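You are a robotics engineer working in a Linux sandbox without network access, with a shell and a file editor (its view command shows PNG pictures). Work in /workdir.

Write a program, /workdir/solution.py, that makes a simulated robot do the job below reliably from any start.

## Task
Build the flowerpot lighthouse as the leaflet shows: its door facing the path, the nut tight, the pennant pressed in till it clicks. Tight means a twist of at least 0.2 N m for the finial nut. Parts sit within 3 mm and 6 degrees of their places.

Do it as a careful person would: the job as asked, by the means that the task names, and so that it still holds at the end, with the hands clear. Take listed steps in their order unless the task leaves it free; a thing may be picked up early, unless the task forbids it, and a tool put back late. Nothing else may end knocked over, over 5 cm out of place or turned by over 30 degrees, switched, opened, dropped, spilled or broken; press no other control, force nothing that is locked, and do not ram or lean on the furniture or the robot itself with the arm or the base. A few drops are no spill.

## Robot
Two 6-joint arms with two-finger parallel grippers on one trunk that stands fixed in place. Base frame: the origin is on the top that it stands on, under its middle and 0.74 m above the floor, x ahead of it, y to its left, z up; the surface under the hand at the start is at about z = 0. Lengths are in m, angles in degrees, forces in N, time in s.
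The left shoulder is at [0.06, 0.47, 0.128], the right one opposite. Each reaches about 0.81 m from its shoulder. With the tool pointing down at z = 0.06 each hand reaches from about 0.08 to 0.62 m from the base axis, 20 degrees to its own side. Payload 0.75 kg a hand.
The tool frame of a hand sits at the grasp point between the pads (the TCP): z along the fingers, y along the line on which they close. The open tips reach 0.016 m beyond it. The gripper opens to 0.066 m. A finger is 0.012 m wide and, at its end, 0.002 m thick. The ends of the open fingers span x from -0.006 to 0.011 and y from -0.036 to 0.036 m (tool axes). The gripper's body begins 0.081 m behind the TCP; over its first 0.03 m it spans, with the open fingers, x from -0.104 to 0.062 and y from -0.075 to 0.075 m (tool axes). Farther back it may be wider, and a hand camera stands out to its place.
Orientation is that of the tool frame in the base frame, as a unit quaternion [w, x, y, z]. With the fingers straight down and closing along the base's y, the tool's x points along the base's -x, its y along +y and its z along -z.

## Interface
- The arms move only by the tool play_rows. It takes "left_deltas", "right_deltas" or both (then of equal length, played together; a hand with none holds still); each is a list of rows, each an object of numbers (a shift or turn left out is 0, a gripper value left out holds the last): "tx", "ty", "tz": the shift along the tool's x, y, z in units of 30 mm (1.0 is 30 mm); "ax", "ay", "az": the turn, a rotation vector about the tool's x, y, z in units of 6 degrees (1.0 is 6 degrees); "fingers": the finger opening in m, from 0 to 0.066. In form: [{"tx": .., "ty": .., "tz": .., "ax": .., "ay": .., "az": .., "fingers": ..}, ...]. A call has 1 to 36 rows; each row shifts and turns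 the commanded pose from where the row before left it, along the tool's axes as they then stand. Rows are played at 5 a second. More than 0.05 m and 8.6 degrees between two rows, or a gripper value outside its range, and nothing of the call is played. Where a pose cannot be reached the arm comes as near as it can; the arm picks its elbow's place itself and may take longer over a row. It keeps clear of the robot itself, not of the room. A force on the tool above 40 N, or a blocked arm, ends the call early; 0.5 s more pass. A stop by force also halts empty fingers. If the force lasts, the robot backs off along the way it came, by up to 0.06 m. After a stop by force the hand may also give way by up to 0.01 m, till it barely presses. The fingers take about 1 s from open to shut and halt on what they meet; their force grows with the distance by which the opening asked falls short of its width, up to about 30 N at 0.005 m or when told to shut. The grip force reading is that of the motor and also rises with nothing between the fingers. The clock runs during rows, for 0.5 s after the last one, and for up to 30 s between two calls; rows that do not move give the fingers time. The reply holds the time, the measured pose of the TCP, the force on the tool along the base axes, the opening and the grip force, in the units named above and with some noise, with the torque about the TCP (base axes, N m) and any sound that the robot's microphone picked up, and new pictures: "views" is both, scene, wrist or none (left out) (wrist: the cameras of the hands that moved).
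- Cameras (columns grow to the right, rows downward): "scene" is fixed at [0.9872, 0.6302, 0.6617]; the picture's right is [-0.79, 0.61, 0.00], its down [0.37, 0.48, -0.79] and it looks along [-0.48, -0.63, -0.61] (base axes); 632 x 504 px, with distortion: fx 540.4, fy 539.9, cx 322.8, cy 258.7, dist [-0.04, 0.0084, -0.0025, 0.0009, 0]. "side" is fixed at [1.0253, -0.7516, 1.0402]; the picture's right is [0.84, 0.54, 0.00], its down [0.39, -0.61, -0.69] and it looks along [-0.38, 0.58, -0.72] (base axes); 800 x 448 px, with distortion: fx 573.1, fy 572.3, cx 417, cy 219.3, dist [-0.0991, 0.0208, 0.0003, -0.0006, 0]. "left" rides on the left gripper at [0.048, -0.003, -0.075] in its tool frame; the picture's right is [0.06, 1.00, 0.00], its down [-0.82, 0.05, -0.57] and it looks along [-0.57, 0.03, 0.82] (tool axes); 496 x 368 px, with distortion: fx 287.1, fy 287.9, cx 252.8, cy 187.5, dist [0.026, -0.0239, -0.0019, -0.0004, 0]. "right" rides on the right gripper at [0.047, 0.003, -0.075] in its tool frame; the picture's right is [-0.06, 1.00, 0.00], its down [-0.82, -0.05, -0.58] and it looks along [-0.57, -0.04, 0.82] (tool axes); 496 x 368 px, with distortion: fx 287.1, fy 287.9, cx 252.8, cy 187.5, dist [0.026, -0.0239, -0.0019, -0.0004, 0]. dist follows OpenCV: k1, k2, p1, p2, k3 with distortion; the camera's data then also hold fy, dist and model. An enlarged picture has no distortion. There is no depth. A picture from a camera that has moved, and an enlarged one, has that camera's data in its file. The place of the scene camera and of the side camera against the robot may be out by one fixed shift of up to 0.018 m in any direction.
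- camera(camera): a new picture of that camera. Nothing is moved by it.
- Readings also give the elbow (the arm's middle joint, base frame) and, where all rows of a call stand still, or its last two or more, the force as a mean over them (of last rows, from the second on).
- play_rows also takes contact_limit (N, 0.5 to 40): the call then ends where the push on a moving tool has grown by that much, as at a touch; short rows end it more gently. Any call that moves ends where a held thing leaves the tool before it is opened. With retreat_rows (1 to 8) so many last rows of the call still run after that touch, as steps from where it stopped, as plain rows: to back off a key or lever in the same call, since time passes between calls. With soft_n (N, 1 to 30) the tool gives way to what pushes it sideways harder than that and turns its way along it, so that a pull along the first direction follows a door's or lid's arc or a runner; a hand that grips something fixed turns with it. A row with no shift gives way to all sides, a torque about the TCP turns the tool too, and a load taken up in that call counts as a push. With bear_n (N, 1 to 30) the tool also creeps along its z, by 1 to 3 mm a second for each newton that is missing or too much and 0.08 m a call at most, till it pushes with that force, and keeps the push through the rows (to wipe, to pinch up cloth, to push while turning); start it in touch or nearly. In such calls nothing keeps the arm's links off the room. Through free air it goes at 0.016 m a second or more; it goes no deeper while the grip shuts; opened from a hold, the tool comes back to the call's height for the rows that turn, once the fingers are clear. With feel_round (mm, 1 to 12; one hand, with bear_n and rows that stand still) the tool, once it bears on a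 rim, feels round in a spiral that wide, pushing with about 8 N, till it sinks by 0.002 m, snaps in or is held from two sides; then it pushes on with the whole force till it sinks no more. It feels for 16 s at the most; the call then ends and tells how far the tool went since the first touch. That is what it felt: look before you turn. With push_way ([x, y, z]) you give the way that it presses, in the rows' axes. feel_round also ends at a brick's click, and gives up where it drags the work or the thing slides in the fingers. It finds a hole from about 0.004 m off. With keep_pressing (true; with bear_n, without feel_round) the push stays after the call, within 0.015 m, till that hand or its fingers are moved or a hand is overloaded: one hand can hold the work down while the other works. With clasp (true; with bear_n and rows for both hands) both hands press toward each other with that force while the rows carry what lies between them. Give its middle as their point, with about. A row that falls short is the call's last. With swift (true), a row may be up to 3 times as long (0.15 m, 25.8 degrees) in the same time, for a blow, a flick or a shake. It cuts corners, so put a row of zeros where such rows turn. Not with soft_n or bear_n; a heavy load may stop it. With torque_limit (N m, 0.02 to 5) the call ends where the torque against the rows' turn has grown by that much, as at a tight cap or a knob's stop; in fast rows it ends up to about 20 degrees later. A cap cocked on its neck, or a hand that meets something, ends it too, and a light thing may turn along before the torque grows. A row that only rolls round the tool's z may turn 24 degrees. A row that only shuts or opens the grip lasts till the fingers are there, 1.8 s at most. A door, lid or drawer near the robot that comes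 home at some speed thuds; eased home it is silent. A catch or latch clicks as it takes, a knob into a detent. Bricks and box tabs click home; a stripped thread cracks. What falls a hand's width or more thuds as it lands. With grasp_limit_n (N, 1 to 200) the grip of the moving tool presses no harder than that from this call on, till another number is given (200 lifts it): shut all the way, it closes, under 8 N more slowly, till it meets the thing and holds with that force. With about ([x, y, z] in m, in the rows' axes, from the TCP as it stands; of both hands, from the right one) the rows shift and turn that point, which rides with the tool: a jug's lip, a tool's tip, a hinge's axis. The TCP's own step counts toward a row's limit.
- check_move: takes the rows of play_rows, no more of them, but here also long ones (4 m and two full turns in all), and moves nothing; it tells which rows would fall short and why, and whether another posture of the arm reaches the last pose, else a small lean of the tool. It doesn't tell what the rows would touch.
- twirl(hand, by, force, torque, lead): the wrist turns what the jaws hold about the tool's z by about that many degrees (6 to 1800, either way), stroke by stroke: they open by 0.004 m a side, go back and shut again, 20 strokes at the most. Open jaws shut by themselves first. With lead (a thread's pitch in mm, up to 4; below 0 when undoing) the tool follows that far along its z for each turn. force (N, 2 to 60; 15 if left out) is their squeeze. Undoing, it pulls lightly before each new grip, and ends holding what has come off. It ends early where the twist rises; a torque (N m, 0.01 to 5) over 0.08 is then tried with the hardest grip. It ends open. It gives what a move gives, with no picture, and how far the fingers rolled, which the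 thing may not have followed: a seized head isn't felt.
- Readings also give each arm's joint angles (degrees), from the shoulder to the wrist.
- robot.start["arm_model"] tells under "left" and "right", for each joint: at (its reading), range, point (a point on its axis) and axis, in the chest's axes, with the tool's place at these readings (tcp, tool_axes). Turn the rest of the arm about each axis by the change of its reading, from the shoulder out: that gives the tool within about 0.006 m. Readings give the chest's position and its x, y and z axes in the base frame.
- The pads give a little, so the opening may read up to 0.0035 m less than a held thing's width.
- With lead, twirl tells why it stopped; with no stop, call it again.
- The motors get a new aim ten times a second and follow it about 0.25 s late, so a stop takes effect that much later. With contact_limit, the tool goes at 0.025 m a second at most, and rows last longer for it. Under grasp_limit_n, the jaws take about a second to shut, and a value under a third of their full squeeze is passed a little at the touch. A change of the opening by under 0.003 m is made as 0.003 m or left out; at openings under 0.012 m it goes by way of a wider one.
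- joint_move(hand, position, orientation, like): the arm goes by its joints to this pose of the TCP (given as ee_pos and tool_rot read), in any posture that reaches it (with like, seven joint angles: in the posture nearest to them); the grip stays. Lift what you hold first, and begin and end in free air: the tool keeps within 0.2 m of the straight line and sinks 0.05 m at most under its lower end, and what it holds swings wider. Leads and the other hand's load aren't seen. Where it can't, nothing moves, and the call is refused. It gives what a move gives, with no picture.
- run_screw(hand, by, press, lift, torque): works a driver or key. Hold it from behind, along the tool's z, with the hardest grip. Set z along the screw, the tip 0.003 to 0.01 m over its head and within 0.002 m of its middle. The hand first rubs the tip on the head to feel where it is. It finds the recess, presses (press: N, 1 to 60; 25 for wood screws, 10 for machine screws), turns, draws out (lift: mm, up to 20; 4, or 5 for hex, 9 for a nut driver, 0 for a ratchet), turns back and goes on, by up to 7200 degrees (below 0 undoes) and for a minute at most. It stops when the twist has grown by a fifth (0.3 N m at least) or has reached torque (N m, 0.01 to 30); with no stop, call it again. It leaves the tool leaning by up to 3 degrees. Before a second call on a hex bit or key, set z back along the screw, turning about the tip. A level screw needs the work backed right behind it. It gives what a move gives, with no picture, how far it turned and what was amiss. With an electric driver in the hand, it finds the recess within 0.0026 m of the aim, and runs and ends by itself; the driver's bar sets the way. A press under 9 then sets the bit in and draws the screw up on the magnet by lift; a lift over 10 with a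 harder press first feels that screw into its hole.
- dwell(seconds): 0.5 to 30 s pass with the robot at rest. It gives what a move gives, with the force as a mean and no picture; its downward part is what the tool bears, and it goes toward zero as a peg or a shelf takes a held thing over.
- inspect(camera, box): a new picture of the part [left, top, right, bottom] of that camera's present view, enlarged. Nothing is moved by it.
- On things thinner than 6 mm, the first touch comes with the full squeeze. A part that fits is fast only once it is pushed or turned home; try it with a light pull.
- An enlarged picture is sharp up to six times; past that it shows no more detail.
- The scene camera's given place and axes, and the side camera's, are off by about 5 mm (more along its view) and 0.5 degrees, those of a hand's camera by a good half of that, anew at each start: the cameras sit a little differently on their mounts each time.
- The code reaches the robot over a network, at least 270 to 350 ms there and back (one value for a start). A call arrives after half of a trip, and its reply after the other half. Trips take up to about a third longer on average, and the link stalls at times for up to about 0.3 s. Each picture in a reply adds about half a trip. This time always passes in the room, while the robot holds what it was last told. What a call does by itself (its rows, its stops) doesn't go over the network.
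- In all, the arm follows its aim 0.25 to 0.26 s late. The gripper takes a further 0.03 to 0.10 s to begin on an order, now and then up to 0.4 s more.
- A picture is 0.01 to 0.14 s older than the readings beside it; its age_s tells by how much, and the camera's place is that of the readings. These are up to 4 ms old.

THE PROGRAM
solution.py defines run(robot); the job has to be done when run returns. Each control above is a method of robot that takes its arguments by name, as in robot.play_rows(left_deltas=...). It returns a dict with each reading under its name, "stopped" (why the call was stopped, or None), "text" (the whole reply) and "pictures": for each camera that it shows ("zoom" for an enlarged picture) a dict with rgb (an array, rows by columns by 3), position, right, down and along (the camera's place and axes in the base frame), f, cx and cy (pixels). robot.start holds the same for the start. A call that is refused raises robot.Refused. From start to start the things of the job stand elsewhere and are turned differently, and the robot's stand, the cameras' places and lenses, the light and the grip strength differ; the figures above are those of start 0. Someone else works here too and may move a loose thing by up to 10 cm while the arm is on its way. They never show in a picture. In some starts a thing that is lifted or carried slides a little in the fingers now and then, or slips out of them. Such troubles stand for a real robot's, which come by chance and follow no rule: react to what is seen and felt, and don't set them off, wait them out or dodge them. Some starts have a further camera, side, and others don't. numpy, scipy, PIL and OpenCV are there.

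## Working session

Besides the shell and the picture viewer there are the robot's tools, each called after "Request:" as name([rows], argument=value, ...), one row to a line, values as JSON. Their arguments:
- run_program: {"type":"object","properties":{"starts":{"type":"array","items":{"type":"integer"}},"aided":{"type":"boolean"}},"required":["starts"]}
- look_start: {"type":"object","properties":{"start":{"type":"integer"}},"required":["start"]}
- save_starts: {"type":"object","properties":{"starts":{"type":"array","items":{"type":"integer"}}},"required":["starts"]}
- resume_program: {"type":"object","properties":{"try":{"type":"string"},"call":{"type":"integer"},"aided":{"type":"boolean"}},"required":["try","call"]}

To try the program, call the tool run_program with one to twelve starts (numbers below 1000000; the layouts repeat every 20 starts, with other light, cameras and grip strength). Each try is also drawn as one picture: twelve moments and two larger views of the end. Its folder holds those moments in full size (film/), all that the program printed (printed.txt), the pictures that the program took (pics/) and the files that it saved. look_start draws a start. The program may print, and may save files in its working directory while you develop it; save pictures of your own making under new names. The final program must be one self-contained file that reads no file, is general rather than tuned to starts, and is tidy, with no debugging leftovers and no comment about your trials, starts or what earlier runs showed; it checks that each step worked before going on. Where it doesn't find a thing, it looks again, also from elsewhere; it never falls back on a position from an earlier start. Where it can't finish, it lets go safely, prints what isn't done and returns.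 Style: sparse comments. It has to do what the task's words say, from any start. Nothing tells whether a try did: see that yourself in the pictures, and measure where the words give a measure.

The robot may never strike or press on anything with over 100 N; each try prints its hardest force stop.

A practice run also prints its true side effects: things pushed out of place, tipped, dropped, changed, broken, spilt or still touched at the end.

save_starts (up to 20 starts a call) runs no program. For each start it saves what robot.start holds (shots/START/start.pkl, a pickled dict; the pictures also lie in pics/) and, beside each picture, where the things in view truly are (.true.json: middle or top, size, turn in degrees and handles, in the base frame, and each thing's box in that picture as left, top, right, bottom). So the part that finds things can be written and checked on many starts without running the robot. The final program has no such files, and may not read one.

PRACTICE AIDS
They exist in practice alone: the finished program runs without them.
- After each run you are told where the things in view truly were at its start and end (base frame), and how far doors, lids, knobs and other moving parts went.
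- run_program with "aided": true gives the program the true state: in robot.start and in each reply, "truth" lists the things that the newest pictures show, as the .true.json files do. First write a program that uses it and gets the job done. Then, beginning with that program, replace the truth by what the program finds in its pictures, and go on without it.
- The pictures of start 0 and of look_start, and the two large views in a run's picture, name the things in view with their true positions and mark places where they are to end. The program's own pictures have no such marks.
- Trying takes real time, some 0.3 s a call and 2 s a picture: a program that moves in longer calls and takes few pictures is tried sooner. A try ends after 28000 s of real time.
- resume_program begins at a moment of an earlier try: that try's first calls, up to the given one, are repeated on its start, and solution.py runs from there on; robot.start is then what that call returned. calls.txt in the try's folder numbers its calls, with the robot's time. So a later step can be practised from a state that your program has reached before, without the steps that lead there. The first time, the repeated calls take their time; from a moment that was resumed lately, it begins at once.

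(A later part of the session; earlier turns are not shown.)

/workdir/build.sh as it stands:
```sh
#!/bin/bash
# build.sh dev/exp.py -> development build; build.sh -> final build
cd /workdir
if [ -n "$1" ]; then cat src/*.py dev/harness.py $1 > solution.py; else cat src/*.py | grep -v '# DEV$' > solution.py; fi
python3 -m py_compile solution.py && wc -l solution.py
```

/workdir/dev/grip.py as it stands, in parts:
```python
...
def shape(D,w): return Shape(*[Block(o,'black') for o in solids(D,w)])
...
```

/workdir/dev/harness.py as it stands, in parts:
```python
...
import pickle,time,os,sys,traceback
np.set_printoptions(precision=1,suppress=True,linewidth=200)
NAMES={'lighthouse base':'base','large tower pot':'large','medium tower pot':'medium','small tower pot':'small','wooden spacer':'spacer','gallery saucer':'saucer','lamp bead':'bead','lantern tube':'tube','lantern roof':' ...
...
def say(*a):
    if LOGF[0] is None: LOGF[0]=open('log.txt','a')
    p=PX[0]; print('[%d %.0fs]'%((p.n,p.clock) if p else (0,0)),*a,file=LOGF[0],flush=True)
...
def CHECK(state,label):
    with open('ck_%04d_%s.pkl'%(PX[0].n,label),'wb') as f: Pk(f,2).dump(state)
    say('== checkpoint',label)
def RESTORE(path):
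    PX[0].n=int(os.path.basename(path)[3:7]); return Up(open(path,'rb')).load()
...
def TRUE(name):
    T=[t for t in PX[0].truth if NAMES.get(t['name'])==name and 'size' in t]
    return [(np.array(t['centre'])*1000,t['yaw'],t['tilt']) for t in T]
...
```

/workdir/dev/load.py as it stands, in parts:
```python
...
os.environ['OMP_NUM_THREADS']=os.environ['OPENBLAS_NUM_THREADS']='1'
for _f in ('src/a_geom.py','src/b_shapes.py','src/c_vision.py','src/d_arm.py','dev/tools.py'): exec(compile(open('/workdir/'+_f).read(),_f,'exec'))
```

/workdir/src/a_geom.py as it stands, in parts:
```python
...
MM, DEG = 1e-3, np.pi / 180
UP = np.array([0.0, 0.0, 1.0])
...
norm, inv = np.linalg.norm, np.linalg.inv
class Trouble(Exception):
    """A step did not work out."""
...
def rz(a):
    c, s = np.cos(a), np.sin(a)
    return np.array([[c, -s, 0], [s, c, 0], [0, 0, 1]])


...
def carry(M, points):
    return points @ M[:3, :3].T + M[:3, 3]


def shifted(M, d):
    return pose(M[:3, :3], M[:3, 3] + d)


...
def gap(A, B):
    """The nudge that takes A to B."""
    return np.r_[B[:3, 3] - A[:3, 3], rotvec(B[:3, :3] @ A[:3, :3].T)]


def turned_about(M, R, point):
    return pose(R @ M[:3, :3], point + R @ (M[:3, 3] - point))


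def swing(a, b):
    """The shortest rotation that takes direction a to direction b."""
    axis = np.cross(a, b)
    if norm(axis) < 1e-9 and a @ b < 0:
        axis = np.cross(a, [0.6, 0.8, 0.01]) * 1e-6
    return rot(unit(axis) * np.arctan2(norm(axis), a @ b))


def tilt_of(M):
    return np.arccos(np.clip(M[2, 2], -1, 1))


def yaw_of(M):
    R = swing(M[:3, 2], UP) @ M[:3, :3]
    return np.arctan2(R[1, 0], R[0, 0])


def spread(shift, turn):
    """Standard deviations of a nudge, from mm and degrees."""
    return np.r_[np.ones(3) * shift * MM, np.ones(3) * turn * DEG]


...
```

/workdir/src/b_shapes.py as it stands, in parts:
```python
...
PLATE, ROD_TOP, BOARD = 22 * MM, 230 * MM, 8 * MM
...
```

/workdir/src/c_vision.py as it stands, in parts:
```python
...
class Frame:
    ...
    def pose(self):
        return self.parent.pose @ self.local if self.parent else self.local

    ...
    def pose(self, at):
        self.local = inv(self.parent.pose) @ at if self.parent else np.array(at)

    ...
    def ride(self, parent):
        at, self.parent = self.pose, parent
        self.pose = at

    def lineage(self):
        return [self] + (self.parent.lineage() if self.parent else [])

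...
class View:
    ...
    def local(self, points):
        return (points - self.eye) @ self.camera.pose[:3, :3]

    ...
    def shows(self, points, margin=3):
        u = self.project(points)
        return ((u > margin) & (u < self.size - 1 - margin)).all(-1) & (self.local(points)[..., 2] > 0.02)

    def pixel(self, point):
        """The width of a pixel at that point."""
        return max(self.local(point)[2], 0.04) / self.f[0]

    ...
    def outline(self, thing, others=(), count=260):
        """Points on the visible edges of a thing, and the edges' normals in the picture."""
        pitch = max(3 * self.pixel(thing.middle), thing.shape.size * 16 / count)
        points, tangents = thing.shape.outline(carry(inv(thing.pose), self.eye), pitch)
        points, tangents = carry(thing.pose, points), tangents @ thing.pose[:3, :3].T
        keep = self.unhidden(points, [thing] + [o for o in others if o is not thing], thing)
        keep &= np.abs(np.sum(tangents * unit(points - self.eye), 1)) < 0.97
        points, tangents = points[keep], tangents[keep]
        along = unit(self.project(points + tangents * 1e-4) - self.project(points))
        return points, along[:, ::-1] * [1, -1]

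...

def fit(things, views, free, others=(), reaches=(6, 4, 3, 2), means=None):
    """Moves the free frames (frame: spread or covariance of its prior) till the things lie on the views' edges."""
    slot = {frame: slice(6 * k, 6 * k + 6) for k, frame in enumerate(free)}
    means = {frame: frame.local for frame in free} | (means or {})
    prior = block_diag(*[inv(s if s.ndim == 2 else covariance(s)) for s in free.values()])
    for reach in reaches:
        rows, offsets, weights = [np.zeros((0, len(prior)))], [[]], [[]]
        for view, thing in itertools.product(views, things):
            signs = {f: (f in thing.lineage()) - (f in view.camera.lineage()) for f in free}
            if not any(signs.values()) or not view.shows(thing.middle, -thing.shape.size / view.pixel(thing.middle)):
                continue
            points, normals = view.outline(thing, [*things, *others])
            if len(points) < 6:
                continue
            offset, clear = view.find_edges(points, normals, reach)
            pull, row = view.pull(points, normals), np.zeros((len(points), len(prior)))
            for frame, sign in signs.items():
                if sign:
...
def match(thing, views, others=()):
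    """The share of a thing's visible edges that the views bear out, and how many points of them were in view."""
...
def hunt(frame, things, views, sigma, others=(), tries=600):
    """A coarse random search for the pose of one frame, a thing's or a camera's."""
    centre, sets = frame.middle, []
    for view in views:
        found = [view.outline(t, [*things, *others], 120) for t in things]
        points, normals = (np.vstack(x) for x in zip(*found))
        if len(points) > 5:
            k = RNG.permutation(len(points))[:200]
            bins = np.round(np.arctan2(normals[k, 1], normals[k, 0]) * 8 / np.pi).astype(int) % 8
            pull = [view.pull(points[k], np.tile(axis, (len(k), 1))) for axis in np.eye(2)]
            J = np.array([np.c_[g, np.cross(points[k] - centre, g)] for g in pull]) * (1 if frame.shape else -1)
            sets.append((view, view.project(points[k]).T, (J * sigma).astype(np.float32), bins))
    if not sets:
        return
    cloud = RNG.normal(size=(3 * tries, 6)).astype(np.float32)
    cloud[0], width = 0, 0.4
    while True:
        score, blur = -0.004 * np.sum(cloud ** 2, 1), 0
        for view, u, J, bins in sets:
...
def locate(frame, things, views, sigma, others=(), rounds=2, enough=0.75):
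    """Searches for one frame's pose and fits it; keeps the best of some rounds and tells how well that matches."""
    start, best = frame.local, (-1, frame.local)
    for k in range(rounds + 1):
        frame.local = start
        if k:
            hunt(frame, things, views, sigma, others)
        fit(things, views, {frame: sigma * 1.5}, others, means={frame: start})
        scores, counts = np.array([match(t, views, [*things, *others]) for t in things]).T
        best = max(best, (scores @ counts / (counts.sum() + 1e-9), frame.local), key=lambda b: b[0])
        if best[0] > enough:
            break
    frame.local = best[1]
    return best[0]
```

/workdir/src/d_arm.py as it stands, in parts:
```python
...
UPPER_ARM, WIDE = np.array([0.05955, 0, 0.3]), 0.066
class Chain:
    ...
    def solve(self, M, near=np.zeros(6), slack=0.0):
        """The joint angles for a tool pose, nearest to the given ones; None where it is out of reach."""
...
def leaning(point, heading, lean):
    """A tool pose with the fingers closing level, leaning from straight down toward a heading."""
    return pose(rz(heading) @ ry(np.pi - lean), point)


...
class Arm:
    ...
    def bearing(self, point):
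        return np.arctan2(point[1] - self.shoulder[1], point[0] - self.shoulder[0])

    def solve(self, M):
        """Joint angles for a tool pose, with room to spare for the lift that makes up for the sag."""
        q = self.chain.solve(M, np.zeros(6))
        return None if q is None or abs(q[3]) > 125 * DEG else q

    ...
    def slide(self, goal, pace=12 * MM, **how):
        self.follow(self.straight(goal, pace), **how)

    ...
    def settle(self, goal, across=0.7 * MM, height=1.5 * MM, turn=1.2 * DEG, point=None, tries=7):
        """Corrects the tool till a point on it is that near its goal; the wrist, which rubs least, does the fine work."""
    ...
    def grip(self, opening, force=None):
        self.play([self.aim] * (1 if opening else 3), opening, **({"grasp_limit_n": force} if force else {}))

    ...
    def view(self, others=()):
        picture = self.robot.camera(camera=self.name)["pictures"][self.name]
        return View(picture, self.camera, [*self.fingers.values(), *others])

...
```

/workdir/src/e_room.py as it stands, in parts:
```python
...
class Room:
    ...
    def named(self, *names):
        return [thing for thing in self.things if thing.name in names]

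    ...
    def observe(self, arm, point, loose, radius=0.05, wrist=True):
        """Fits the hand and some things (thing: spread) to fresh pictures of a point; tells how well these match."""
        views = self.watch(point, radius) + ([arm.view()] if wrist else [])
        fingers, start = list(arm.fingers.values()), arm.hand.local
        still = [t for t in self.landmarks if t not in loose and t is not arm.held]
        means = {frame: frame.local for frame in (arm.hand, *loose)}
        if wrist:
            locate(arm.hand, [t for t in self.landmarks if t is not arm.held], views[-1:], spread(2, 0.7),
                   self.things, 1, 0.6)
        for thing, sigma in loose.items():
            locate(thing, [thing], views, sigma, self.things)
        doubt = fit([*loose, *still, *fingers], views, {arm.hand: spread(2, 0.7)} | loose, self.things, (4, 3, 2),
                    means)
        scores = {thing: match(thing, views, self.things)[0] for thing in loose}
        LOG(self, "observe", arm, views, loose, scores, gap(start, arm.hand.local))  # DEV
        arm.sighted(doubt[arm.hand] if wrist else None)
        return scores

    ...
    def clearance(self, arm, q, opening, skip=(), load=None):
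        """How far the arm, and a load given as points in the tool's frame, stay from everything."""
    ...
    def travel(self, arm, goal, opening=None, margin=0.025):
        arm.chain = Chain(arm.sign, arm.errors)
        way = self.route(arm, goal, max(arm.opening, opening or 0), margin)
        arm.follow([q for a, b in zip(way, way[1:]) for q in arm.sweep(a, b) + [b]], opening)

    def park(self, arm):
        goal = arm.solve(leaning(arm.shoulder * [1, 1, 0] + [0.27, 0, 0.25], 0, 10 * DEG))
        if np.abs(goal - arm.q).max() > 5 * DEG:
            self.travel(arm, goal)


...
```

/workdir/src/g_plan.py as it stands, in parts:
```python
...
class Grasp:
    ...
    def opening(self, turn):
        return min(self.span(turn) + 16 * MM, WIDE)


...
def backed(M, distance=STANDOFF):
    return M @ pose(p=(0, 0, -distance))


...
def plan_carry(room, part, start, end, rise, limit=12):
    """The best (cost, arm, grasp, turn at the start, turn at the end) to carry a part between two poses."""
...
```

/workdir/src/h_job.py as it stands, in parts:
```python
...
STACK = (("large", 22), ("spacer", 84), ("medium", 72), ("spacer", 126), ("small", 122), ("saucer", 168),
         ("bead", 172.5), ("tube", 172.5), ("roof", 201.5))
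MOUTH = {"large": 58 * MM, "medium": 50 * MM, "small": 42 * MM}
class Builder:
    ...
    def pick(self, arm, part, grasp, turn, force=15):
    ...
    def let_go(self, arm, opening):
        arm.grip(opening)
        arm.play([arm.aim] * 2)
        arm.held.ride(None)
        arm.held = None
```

View /tmp/m.png

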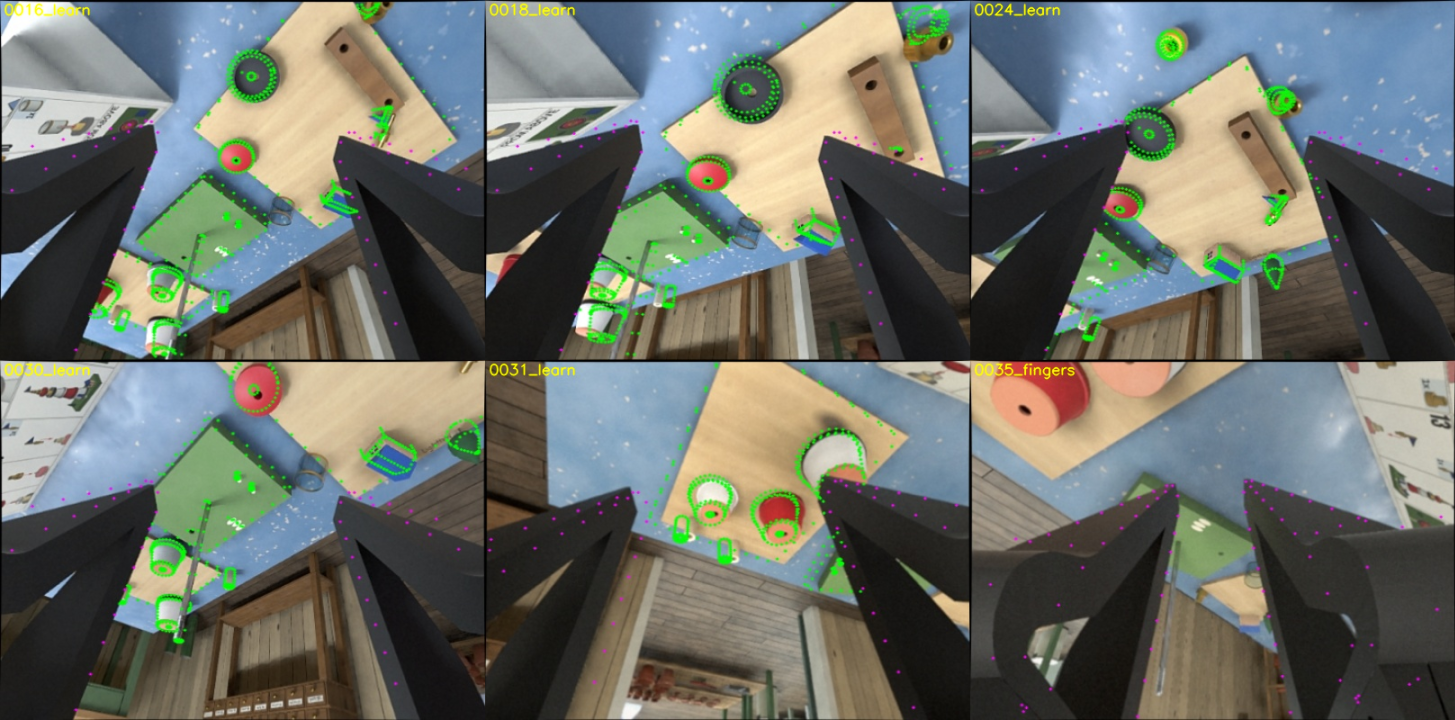

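View /tmp/m2.png

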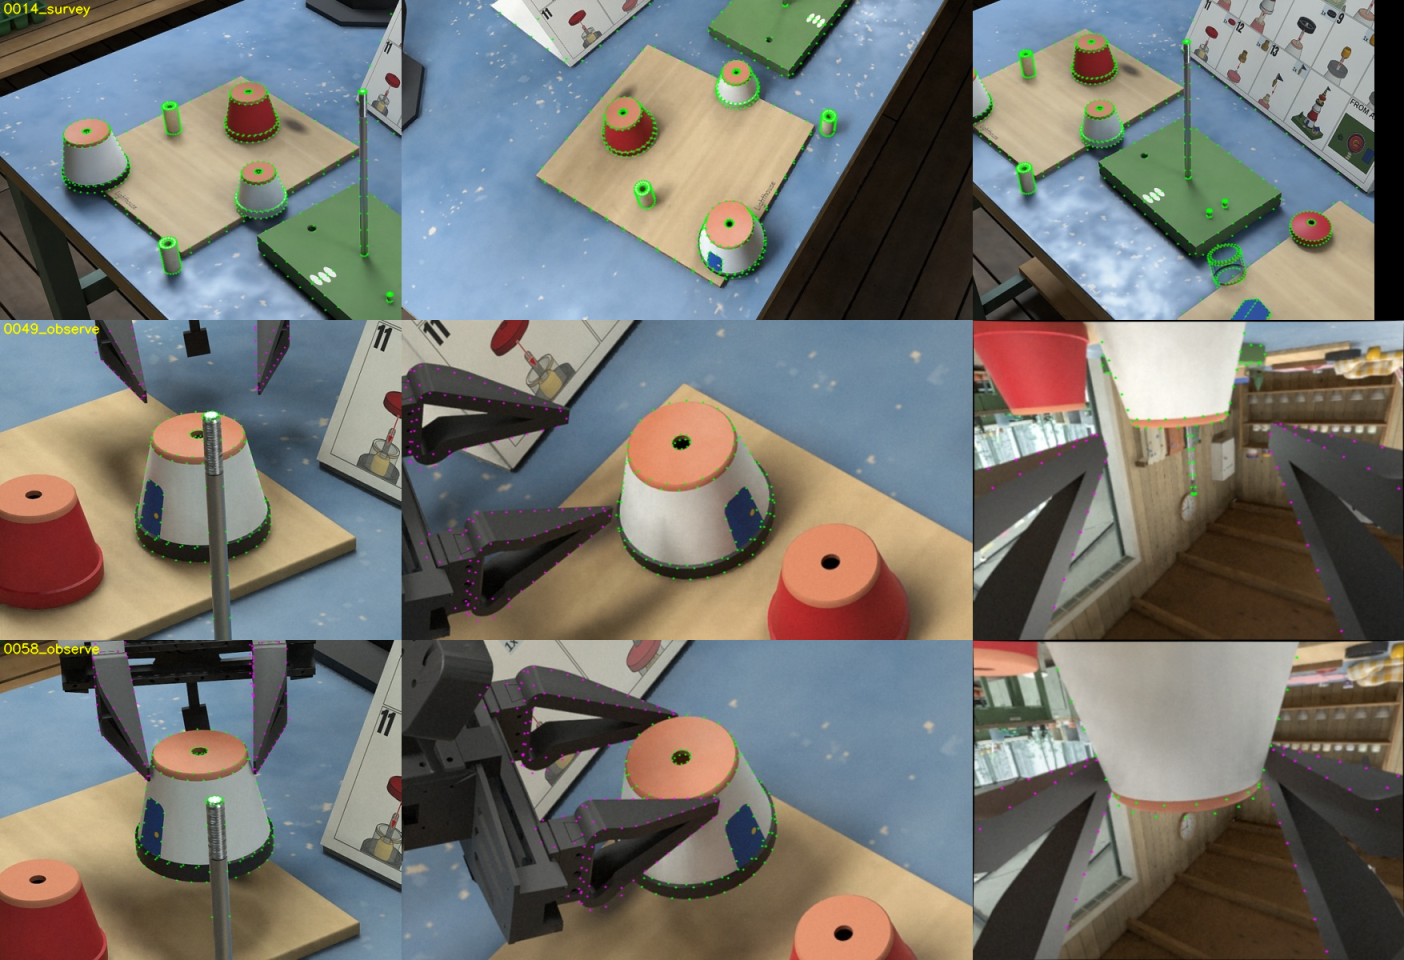

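```bash
cd /workdir; python3 - <<'E'
s=open('src/c_vision.py').read()
s=s.replace('''def fit(things, views, free,''','''def sway(frame, thing, view):
    """1 where moving the frame moves the thing in the view, -1 where it moves the camera, else 0."""
    return (frame in thing.lineage()) - (frame in view.camera.lineage())


def fit(things, views, free,''')
s=s.replace("signs = {f: (f in thing.lineage()) - (f in view.camera.lineage()) for f in free}","signs = {f: sway(f, thing, view) for f in free}")
s=s.replace('''        found = [view.outline(t, [*things, *others], 120) for t in things]
        points, normals = (np.vstack(x) for x in zip(*found))
        if len(points) > 5:''','''        moving = [t for t in things if sway(frame, t, view)]
        found = [view.outline(t, [*things, *others], 120) for t in moving]
        if sum(len(p) for p, _ in found) > 5:
            points, normals = (np.vstack(x) for x in zip(*found))''')
s=s.replace("* (1 if frame.shape else -1)","* sway(frame, moving[0], view)")
s=s.replace('''        scores, counts = np.array([match(t, views, [*things, *others]) for t in things]).T
''','''        scores, counts = np.array([match(t, [v for v in views if sway(frame, t, v)], [*things, *others])
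                                   for t in things]).T
''')
s=s.replace('''        pitch = max(3 * self.pixel(thing.middle), thing.shape.size * 16 / count)
''','''        if not self.shows(thing.middle, -thing.shape.size / self.pixel(thing.middle)):
            return np.zeros((0, 3)), np.zeros((0, 2))
        pitch = max(3 * self.pixel(thing.middle), thing.shape.size * 16 / count)
''')
s=s.replace("if not any(signs.values()) or not view.shows(thing.middle, -thing.shape.size / view.pixel(thing.middle)):","if not any(signs.values()):")
open('src/c_vision.py','w').write(s)
s=open('src/e_room.py').read()
a=s.index("        if wrist:\n            locate(arm.hand"); b=s.index("        doubt = fit([*loose")
s=s[:a]+'''        for thing, sigma in loose.items():
            own = views[-1:] if thing is arm.held and wrist else views[:len(self.cameras)]
            locate(thing, [thing], own, sigma, self.things)
        locate(arm.hand, [*loose, *still, *fingers], views, spread(2, 0.7), self.things, 1, 0.65)
'''+s[b:]
open('src/e_room.py','w').write(s)
E
cat >> src/h_job.py <<'E'

    def over(self, arm, point, mouth):
        """The hand pose that holds its part upright with a point of the part's axis at the given point."""
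        at = arm.held.pose
        tip = carry(at, UP * mouth)
        return shifted(turned_about(arm.hand.pose, swing(at[:3, 2], self.room.base.pose[:3, 2]), tip), point - tip)

    def thread(self, arm, part, turn, height):
        room, base, mouth = self.room, self.room.base, MOUTH.get(part.name, 0)
        still = np.r_[0.7 * MM, 0.7 * MM, 0.2 * MM, spread(1, 0.05)[3:]]

        def rod(z):
            return carry(base.pose, UP * z)

        def where():
            return carry(inv(base.pose) @ part.pose, UP * mouth) - UP * ROD_TOP

        room.travel(arm, arm.solve(base.pose @ pose(rz(turn), UP * (ROD_TOP + 0.02)) @ inv(part.local)))
        room.observe(arm, rod(ROD_TOP + 0.01), {part: spread(1, 2), base: still}, 0.07)
        for _ in range(8):
            goal = self.over(arm, rod(ROD_TOP + 4 * MM), mouth)
            if norm(gap(arm.hand.pose, goal)[:3]) > 6 * MM:
                arm.slide(self.over(arm, rod(ROD_TOP + 6 * MM), mouth))
            ok = arm.settle(goal, 0.5 * MM, 2 * MM, 1.5 * DEG, carry(part.pose, UP * mouth))
            say("   settled", ok, where() / MM)  # DEV
            room.observe(arm, rod(ROD_TOP - mouth / 2), {part: spread(0.5, 1), base: still}, 0.06, False)
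            say("   seen", where() / MM, tilt_of(part.pose) / DEG)  # DEV
            if norm(where()[:2]) > 1 * MM:
                continue
            arm.slide(self.over(arm, rod(ROD_TOP - 9 * MM), mouth), 4 * MM, learn=0)
            say("   lowered", where() / MM, arm.force)  # DEV
            room.observe(arm, rod(ROD_TOP - mouth / 2), {part: spread(1, 2), base: still}, 0.06, False)
            say("   seen", where() / MM, tilt_of(part.pose) / DEG)  # DEV
            if where()[2] < -3 * MM:
                break
            arm.slide(shifted(arm.hand.pose, UP * 5 * MM))
        else:
            raise Trouble(f"the {part.name} does not go onto the rod")
        arm.slide(self.over(arm, rod(height + 6 * MM), 0), learn=0)
        say("   near seat", (where() + UP * (ROD_TOP - mouth - height)) / MM, arm.force)  # DEV
        arm.slide(self.over(arm, rod(height - 3 * MM), 0), 3 * MM, learn=0)
        say("   seat", (where() + UP * (ROD_TOP - mouth - height)) / MM, arm.force)  # DEV
E
cat > dev/e2.py <<'E'
def dev_main(robot):
    B=RESTORE('/workdir/runs/014_start0/ck_0058_held.pkl'); room=B.room; arm=room.arms[1]; part=arm.held
    turn=160*DEG; opening=WIDE
    for k,(name,height) in enumerate(STACK[:6]):
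        height*=MM
        if k:
            part=[t for t in room.named(name) if t.parent is None][0]; seat=room.base.pose@pose(p=UP*height)
            cost,arm2,g,a,b=plan_carry(room,part,part.pose,seat,ROD_TOP+0.02-height)
            if arm2 is not arm: room.park(arm); arm=arm2
            say('plan',name,cost,arm.name,g.lean/DEG,g.flip,a/DEG,b/DEG); B.pick(arm,part,g,a); turn=b-a; opening=g.opening(a)
        B.thread(arm,part,turn,height); B.let_go(arm,opening); arm.slide(backed(arm.hand.pose))
        room.observe(arm,part.middle,{part:spread(1,2),room.base:np.r_[spread(1,1)[:2],.2*MM,1e-3,1e-3,.01]},0.07,False); part.ride(room.base)
        say('placed',name,part.local[:3,3]/MM,tilt_of(part.local)/DEG,TRUE(name),TRUE('base')); CHECK(B,name)
E
./build.sh dev/e2.py
```

```text
1342 solution.py
```

Request:
resume_program(try="014_start0", call=58, aided=true)

```text
start 0: the program ran to its end; ended at 404 s after 144 calls; force stops 0; side effects: none; picture: runs/015_start0/film.png
truly, at the start (base frame, m): lighthouse base middle [0.569, -0.017, 0.116], turned -70.0 degrees; large tower pot middle [0.428, -0.25, 0.04], turned 90.0 degrees; medium tower pot middle [0.531, -0.262, 0.036], turned 8.0 degrees; small tower pot middle [0.548, -0.362, 0.032], turned -71.0 degrees; wooden spacer middle [0.616, -0.378, 0.028], turned 159.0 degrees; wooden spacer middle [0.632, -0.295, 0.028], turned 141.0 degrees; gallery saucer middle [0.371, 0.213, 0.016], turned 2.0 degrees; lamp bead middle [0.32, 0.311, 0.011], turned -57.0 degrees; lantern tube middle [0.51, 0.137, 0.021], turned 67.0 degrees; lantern roof middle [0.441, 0.399, 0.015], turned 105.0 degrees; toy hut middle [0.624, 0.353, 0.029], turned 61.0 degrees; toy tree middle [0.559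, 0.32, 0.04], turned 108.0 degrees; finial nut middle [0.655, 0.174, 0.017], turned -60.0 degrees; blue pennant middle [0.529, 0.393, 0.013], turned 47.0 degrees; leaflet middle [0.2, -0.083, 0.133], turned 98.0 degrees; ware board middle [0.503, -0.305, 0.005], turned 90.0 degrees
truly, at the end (base frame, m): lighthouse base middle [0.57, -0.016, 0.116], turned -70.0 degrees; large tower pot middle [0.571, -0.016, 0.055], turned 89.0 degrees; medium tower pot middle [0.571, -0.016, 0.102], turned 38.0 degrees; small tower pot middle [0.571, -0.017, 0.149], turned -11.0 degrees; wooden spacer middle [0.57, -0.017, 0.105], turned 127.0 degrees; wooden spacer middle [0.57, -0.016, 0.148], turned 124.0 degrees; gallery saucer middle [0.371, 0.213, 0.016], turned 2.0 degrees; lamp bead middle [0.32, 0.311, 0.011], turned -57.0 degrees; lantern tube middle [0.51, 0.137, 0.021], turned 67.0 degrees; lantern roof middle [0.441, 0.399, 0.015], turned 105.0 degrees; toy hut middle [0.624, 0.353, 0.029], turned 61.0 degrees; toy tree middle [0.559, 0.32, 0.04], turned 108.0 degrees; finial nut middle [0.655, 0.174, 0.017], turned -60.0 degrees; blue pennant middle [0.529, 0.393, 0.013], turned 47.0 degrees; tea towel middle [0.317, 0.554, 0.018], its own corners [[0.324, 0.54, 0.001], [0.37, 0.646, 0.005], [0.362, 0.639, 0.014], [0.209, 0.478, 0.001]], 30% lying open; ware board middle [0.503, -0.305, 0.005], turned 90.0 degrees
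Traceback (most recent call last):
  File "solution.py", line 1327, in run
    try: dev_main(PX[0])
         ~~~~~~~~^^^^^^^
  File "solution.py", line 1337, in dev_main
    cost,arm2,g,a,b=plan_carry(room,part,part.pose,seat,ROD_TOP+0.02-height)
    ^^^^^^^^^^^^^^^
TypeError: cannot unpack non-iterable NoneType object

cpu 35.050606642000005
```

```bash
cd /workdir; sed -i 's/^np.set_printoptions(precision=1,suppress=True,linewidth=200)/np.set_printoptions(precision=1,suppress=True,linewidth=200,legacy="1.25")/' dev/harness.py; cut -c1-200 runs/015_start0/log.txt | head -90
```

```text
[63 122s]    observe right {'large': 0.6, 'base': 0.69} moved [ 0.2  0.1  1.1 -0.3 -0.3 -0.1]
[66 131s]    settled True [0.1 0.1 4.1]
[68 131s]    observe right {'large': 0.68, 'base': 0.69} moved [ 0.4  0.1 -0.9 -0.2  0.3 -0.5]
[68 131s]    seen [0.4 0.6 4. ] 1.133832058954727
[69 136s]    lowered [-0.4  0.1 -9.3] [-0.4  0.6  0.1]
[71 136s]    observe right {'large': 0.68, 'base': 0.68} moved [-0.2  0.4 -0.1 -0.   0.2  0. ]
[71 136s]    seen [-0.6  0.2 -9. ] 0.16254980735095062
[72 143s]    near seat [ 0.6 -0.7  5.9] [-1.  -1.5 -0.5]
[73 145s]    seat [-0.1  0.3  2.6] [-4.1 -4.   0.7]
[78 150s]    observe right {'large': 0.75, 'base': 0.8} moved [ 1.6  1.  -1.4 -0.   0.   0.1]
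[78 150s] placed large [-0.3  0.6 22.9] 0.5556917972922799 [(array([570., -16.,  55.]), 89.0, 0)] [(array([570., -16., 116.]), -70.0, 0)]
[78 150s] == checkpoint large
[78 150s] plan spacer 0.9702033251247805 right 59.99999999999999 0 290.0 130.0
[82 160s]    observe right {'spacer': 0.71} moved [ 0.8 -0.2 -0.7 -0.3 -0.2 -0.2]
[86 171s]    at grasp [ 0.6 -0.4  0.2 -0.9 -0.1 -0.1]
[87 173s]    shut 0.0171 0.019 [ 0.9 -0.5 -0.4] 14.3
[92 185s]    observe right {'spacer': 0.56, 'base': 0.7} moved [-0.   1.1  0.  -0.5  0.2 -0.1]
[95 193s]    settled True [ 0.4 -0.   3.7]
[97 193s]    observe right {'spacer': 0.78, 'base': 0.72} moved [ 0.3  0.2 -0.   0.1  0.4 -0.2]
[97 193s]    seen [0.7 0.1 4.5] 0.7697108128701988
[98 198s]    lowered [-0.1  0.7 -9.3] [3.9 2.3 1.5]
[100 198s]    observe right {'spacer': 0.77, 'base': 0.73} moved [ 0.   0.2 -0.1  0.   0.2  0.2]
[100 198s]    seen [-0.2  0.9 -9.3] 0.2465104150486367
[101 203s]    near seat [-0.9 -0.1 13.7] [-4.4 -2.4  2.9]
[102 206s]    seat [-0.9 -0.8  3.2] [-2.3 -1.6  0.1]
[107 212s]    observe right {'spacer': 0.8, 'base': 0.81} moved [ 2.1  0.1 -0.9 -0.3 -0.2 -0.1]
[107 212s] placed spacer [ 0.6  0.1 84.3] 0.26944382661709393 [(array([570., -17., 105.]), 127.0, 0), (array([ 632., -295.,   28.]), 141.0, 0)] [(array([570., -16., 116.]), -70.0, 0)]
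[107 212s] == checkpoint spacer
[107 212s] plan medium 0.5915324845478571 right 75.0 0 20.0 130.0
[111 221s]    observe right {'medium': 0.72} moved [ 0.2 -0.6 -0.3  0.1 -0.  -0.2]
[113 228s]    at grasp [ 0.3  0.   1.   0.1  0.  -0. ]
[114 231s]    shut 0.0516 0.049 [-2.6 -1.6  3. ] 13.2
[119 241s]    observe right {'medium': 0.61, 'base': 0.69} moved [-0.1  0.1  0.2 -0.3  0.3  0.4]
[124 253s]    settled True [ 0.1 -0.1  4.3]
[126 253s]    observe right {'medium': 0.65, 'base': 0.67} moved [ 0.8  0.9 -0.8 -0.2  0.2 -0.7]
[126 253s]    seen [-0.1  0.6  4.3] 0.7466387780668967
[127 258s]    lowered [  0.7  -0.4 -11.3] [-2.4 -0.4 -1.2]
[129 258s]    observe right {'medium': 0.65, 'base': 0.66} moved [ 0.4  0.1 -0.2 -0.  -0.1  0.1]
[129 258s]    seen [  0.7  -0.1 -11.2] 0.967073486264957
[130 264s]    near seat [ 0.8 -0.7  4.8] [ 0.2  0.7 -0.7]
[131 266s]    seat [ 0.5 -0.3  2.4] [-4.3 -4.5  3.4]
[136 272s]    observe right {'medium': 0.7, 'base': 0.78} moved [ 0.7  0.4 -1.3 -0.1  0.1 -0. ]
[136 272s] placed medium [ 0.2  0.5 73.8] 0.17900985425059757 [(array([571., -16., 102.]), 38.0, 0)] [(array([570., -16., 116.]), -70.0, 0)]
[136 272s] == checkpoint medium
[136 272s] plan spacer 0.9253752271222138 right 59.99999999999999 0 300.0 130.0
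[140 281s]    observe right {'spacer': 0.69} moved [ 0.4  0.2 -0.8 -0.1 -0.3 -0.3]
[142 289s]    at grasp [ 0.3 -0.2  1.2 -0.2 -0.  -0.1]
[143 291s]    shut 0.0174 0.019 [-2.4  0.3  0. ] 13.7
[148 302s]    observe right {'spacer': 0.66, 'base': 0.71} moved [ 0.3  0.8 -0.1 -0.4  0.1 -0.3]
[156 319s]    settled False [-0.3 -0.   4.7]
[158 319s]    observe right {'spacer': 0.79, 'base': 0.7} moved [ 0.1  0.2 -0.1 -0.1  0.1  0. ]
[158 319s]    seen [-0.2  0.2  5. ] 1.1099486346391654
[159 324s]    lowered [ 0.6  0.7 -5.7] [3. 1. 1.]
[161 324s]    observe right {'spacer': 0.79, 'base': 0.66} moved [ 0.1  0.1  0.  -0.   0.3  0. ]
[161 324s]    seen [ 0.6  0.9 -5.5] 0.17331018683389032
[162 329s]    near seat [ 0.1  0.1 11.4] [-0.1 -1.1  0.5]
[163 332s]    seat [-0.  -0.4  2.6] [-0.9 -0.5 -0.5]
[168 337s]    observe right {'spacer': 0.81, 'base': 0.78} moved [ 1.   0.4 -0.9 -0.1  0.  -0.1]
[168 337s] placed spacer [ -0.2   0.4 127.5] 0.27439468683074925 [(array([571., -17., 105.]), 127.0, 0), (array([570., -16., 148.]), 124.0, 0)] [(array([570., -16., 116.]), -70.0, 0)]
[168 337s] == checkpoint spacer
[168 337s] plan small 0.7048592896381449 right 66.0 0 80.0 140.0
[172 345s]    observe right {'small': 0.73} moved [ 0.  -0.7 -0.7  0.2 -0.1  0.1]
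[175 354s]    at grasp [-0.7 -0.6 -1.5  0.3  0.8 -0.9]
[176 356s]    shut 0.0447 0.042 [-0.7  0.2 -0.5] 13.4
[181 367s]    observe right {'small': 0.57, 'base': 0.65} moved [ 0.   0.2  0.2 -0.5  0.5  0.4]
[185 378s]    settled True [-0.1  0.2  4. ]
[187 378s]    observe right {'small': 0.6, 'base': 0.54} moved [ 0.9  1.1 -0.7 -0.1 -0.1 -0.3]
[187 378s]    seen [-0.3  1.3  4.1] 0.29057759902220015
[190 385s]    settled True [ 0.1 -0.1  3.7]
[192 385s]    observe right {'small': 0.61, 'base': 0.53} moved [-0.3  0.1 -0.1 -0.  -0.1 -0. ]
[192 385s]    seen [-0.1 -0.3  3.8] 0.8475395998659826
[193 390s]    lowered [-0.3  0.4 -6.5] [ 2.   1.  -0.2]
[195 390s]    observe right {'small': 0.6, 'base': 0.55} moved [ 0.1  0.1 -0.1  0.   0.  -0.1]
[195 390s]    seen [-0.3  0.5 -6.3] 0.25578538931705946
[196 394s]    near seat [ 0.1 -0.1  9.3] [-1.5 -1.   0.2]
[197 397s]    seat [ 0.8 -0.5  3.3] [-2.1 -2.3  0.4]
[202 403s]    observe right {'small': 0.66, 'base': 0.77} moved [ 0.2  0.1 -0.3  0.   0.  -0. ]
[202 403s] placed small [  0.4   0.2 124.7] 0.3421340321129199 [(array([571., -17., 149.]), -11.0, 0)] [(array([570., -16., 116.]), -70.0, 0)]
[202 403s] == checkpoint small
[202 403s] Traceback (most recent call last):
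  File "solution.py", line 1327, in run
    try: dev_main(PX[0])
         ~~~~~~~~^^^^^^^
  File "solution.py", line 1337, in dev_main
    cost,arm2,g,a,b=plan_carry(room,part,part.pose,seat,ROD_TOP+0.02-height)
    ^^^^^^^^^^^^^^^
TypeError: cannot unpack non-iterable NoneType object
```

View /workdir/runs/015_start0/film.png

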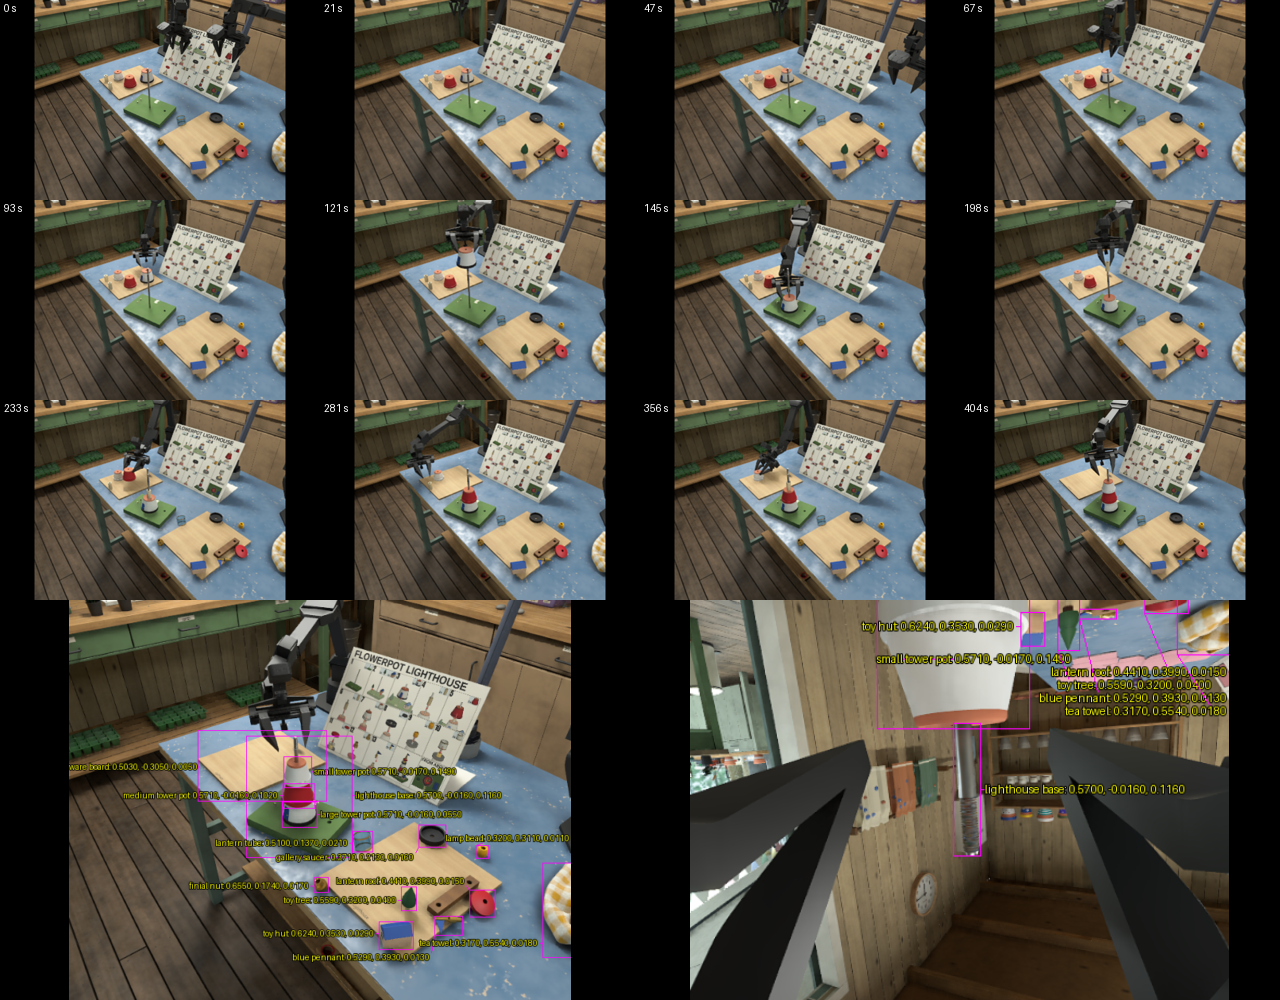

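```bash
cd /workdir
cat > dev/e3.py <<'E'
def dev_main(robot):
    B=RESTORE('/workdir/runs/014_start0/ck_0044_learnt.pkl'); room=B.room; arm=room.arms[1]; base=room.base
    h=arm.bearing(base.middle)-15*DEG; G=leaning(carry(base.pose,UP*0.10),h,62*DEG)@pose(p=(-3.4*MM,0,-6*MM))
    say('clear',room.clearance(arm,arm.solve(G),0.03),arm.solve(G)/DEG)
    room.travel(arm,arm.solve(backed(G)),0.03); room.observe(arm,carry(base.pose,UP*0.08),{base:np.r_[spread(1,1)[:2],.2*MM,1e-3,1e-3,.01]},0.1)
    arm.slide(G); arm.settle(G,1*MM,2*MM,2*DEG); say('f0',arm.force); arm.grip(0,200); say('shut',arm.opening,arm.force,robot.last['right_gripper_force'])
    base.ride(arm.hand); arm.held=base; z0=arm.hand.pose[2,3]
    for k in range(5):
        arm.slide(shifted(arm.hand.pose,UP*(z0+0.012-arm.hand.pose[2,3])),4*MM); say('lift',(arm.hand.pose[2,3]-z0)/MM,arm.force,arm.bias/DEG)
        if arm.hand.pose[2,3]>z0+0.009: break
    room.observe(arm,carry(base.pose,UP*0.08),{base:spread(2,2)},0.14,False); say('base',base.pose[:3,3]/MM,tilt_of(base.pose)/DEG,TRUE('base'))
    goal=pose(rz(yaw_of(base.pose)+40*DEG),(0.48,-0.035,0.012))
    arm.slide(goal@inv(base.local),8*MM); room.observe(arm,carry(base.pose,UP*0.08),{base:spread(2,4)},0.14,False); say('base',base.pose[:3,3]/MM,yaw_of(base.pose)/DEG,tilt_of(base.pose)/DEG,TRUE('base'),arm.force)
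    arm.bias*=0
    arm.slide(shifted(arm.hand.pose,-UP*(base.pose[2,3]+0.002)),3*MM,learn=0); say('down',base.pose[:3,3]/MM,arm.force)
    B.let_go(arm,0.03); arm.slide(backed(arm.hand.pose))
    room.observe(arm,carry(base.pose,UP*0.08),{base:spread(2,2)},0.14,False); say('base',base.pose[:3,3]/MM,yaw_of(base.pose)/DEG,tilt_of(base.pose)/DEG,TRUE('base')); CHECK(B,'moved')
E
./build.sh dev/e3.py
```

```text
1346 solution.py
```

Request:
resume_program(try="014_start0", call=44, aided=true)

```text
start 0: the program ran to its end; ended at 132 s after 23 calls; force stops 0; side effects: none; picture: runs/016_start0/film.png
truly, at the start (base frame, m): lighthouse base middle [0.569, -0.017, 0.116], turned -70.0 degrees; large tower pot middle [0.428, -0.25, 0.04], turned 90.0 degrees; medium tower pot middle [0.531, -0.262, 0.036], turned 8.0 degrees; small tower pot middle [0.548, -0.362, 0.032], turned -71.0 degrees; wooden spacer middle [0.616, -0.378, 0.028], turned 159.0 degrees; wooden spacer middle [0.632, -0.295, 0.028], turned 141.0 degrees; gallery saucer middle [0.371, 0.213, 0.016], turned 2.0 degrees; lamp bead middle [0.32, 0.311, 0.011], turned -57.0 degrees; lantern tube middle [0.51, 0.137, 0.021], turned 67.0 degrees; lantern roof middle [0.441, 0.399, 0.015], turned 105.0 degrees; toy hut middle [0.624, 0.353, 0.029], turned 61.0 degrees; toy tree middle [0.559, 0.32, 0.04], turned 108.0 degrees; finial nut middle [0.655, 0.174, 0.017], turned -60.0 degrees; blue pennant middle [0.529, 0.393, 0.013], turned 47.0 degrees; leaflet middle [0.2, -0.083, 0.133], turned 98.0 degrees; ware board middle [0.503, -0.305, 0.005], turned 90.0 degrees
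truly, at the end (base frame, m): lighthouse base middle [0.482, -0.038, 0.116], turned -32.0 degrees; large tower pot middle [0.428, -0.25, 0.04], turned 90.0 degrees; medium tower pot middle [0.531, -0.262, 0.036], turned 8.0 degrees; small tower pot middle [0.548, -0.362, 0.032], turned -71.0 degrees; wooden spacer middle [0.616, -0.378, 0.028], turned 159.0 degrees; wooden spacer middle [0.632, -0.295, 0.028], turned 141.0 degrees; gallery saucer middle [0.371, 0.213, 0.016], turned 2.0 degrees; lamp bead middle [0.32, 0.311, 0.011], turned -57.0 degrees; lantern tube middle [0.51, 0.137, 0.021], turned 67.0 degrees; lantern roof middle [0.441, 0.399, 0.015], turned 105.0 degrees; toy hut middle [0.624, 0.353, 0.029], turned 61.0 degrees; toy tree middle [0.559, 0.32, 0.04], turned 108.0 degrees; finial nut middle [0.655, 0.174, 0.017], turned -60.0 degrees; blue pennant middle [0.529, 0.393, 0.013], turned 47.0 degrees; tea towel middle [0.317, 0.554, 0.018], its own corners [[0.324, 0.54, 0.001], [0.37, 0.646, 0.005], [0.362, 0.639, 0.014], [0.209, 0.478, 0.001]], 30% lying open; leaflet middle [0.2, -0.083, 0.133], turned 98.0 degrees
cpu 4.205367435
```

```bash
cd /workdir; cut -c1-200 runs/016_start0/log.txt | head -40
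```

```text
[44 84s] clear -0.012005209130113968 [ 45.6  38.9  75.3 -70.6  18.6  80.8]
[48 93s]    observe right {'base': 0.78} moved [-2.4  2.2 -1.3 -0.1  0.7  0.7]
[50 100s] f0 [ 0.7  0.6 -0.2]
[51 102s] shut 0.0075 [0.6 1.4 0.5] 29.4
[52 104s] lift 0.3228150308059452 [ 1.5  1.7 -4.9] [-0.1 -0.4 -0.1 -0.3 -0.   0.3]
[53 107s] lift 1.480861064419331 [ 2.8  2.  -5.4] [-0.1 -0.9 -0.2 -0.1 -0.2  0.2]
[54 109s] lift 1.1099714637601843 [ 2.1  1.3 -6.3] [-0.1 -1.4 -0.4 -0.1 -0.2  0. ]
[55 112s] lift 2.7193486001896305 [ 2.7  2.5 -7. ] [-0.1 -1.5 -0.6 -0.  -0.2 -0.1]
[56 114s] lift 5.629386959506224 [ 1.6  0.6 -7. ] [-0.1 -1.5 -0.8 -0.5 -0.2  0.3]
[58 114s]    observe right {'base': 0.81} moved [ 1.1  0.1  1.   0.6 -0.1 -0.2]
[58 114s] base [563.3 -24.3   6.4] 1.3005982188956509 [(array([565., -22., 121.]), -71.0, 1)]
[61 120s]    observe right {'base': 0.8} moved [-0.2 -0.4 -0.7 -0.8  0.1 -0.7]
[61 120s] base [483.  -36.5  11.3] -32.976166128898505 1.166283900303741 [(array([481., -37., 126.]), -33.0, 1)] [ 2.5  2.2 -7.1]
[62 124s] down [483.  -37.7   1.1] [-2.3 -2.7  3.9]
[67 130s]    observe right {'base': 0.81} moved [-0.  -0.5 -0.5 -0.6  0.2  0.2]
[67 130s] base [481.4 -38.5   1.2] -32.24192578433041 0.022115949986618005 [(array([482., -38., 116.]), -32.0, 0)]
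[67 130s] == checkpoint moved
```

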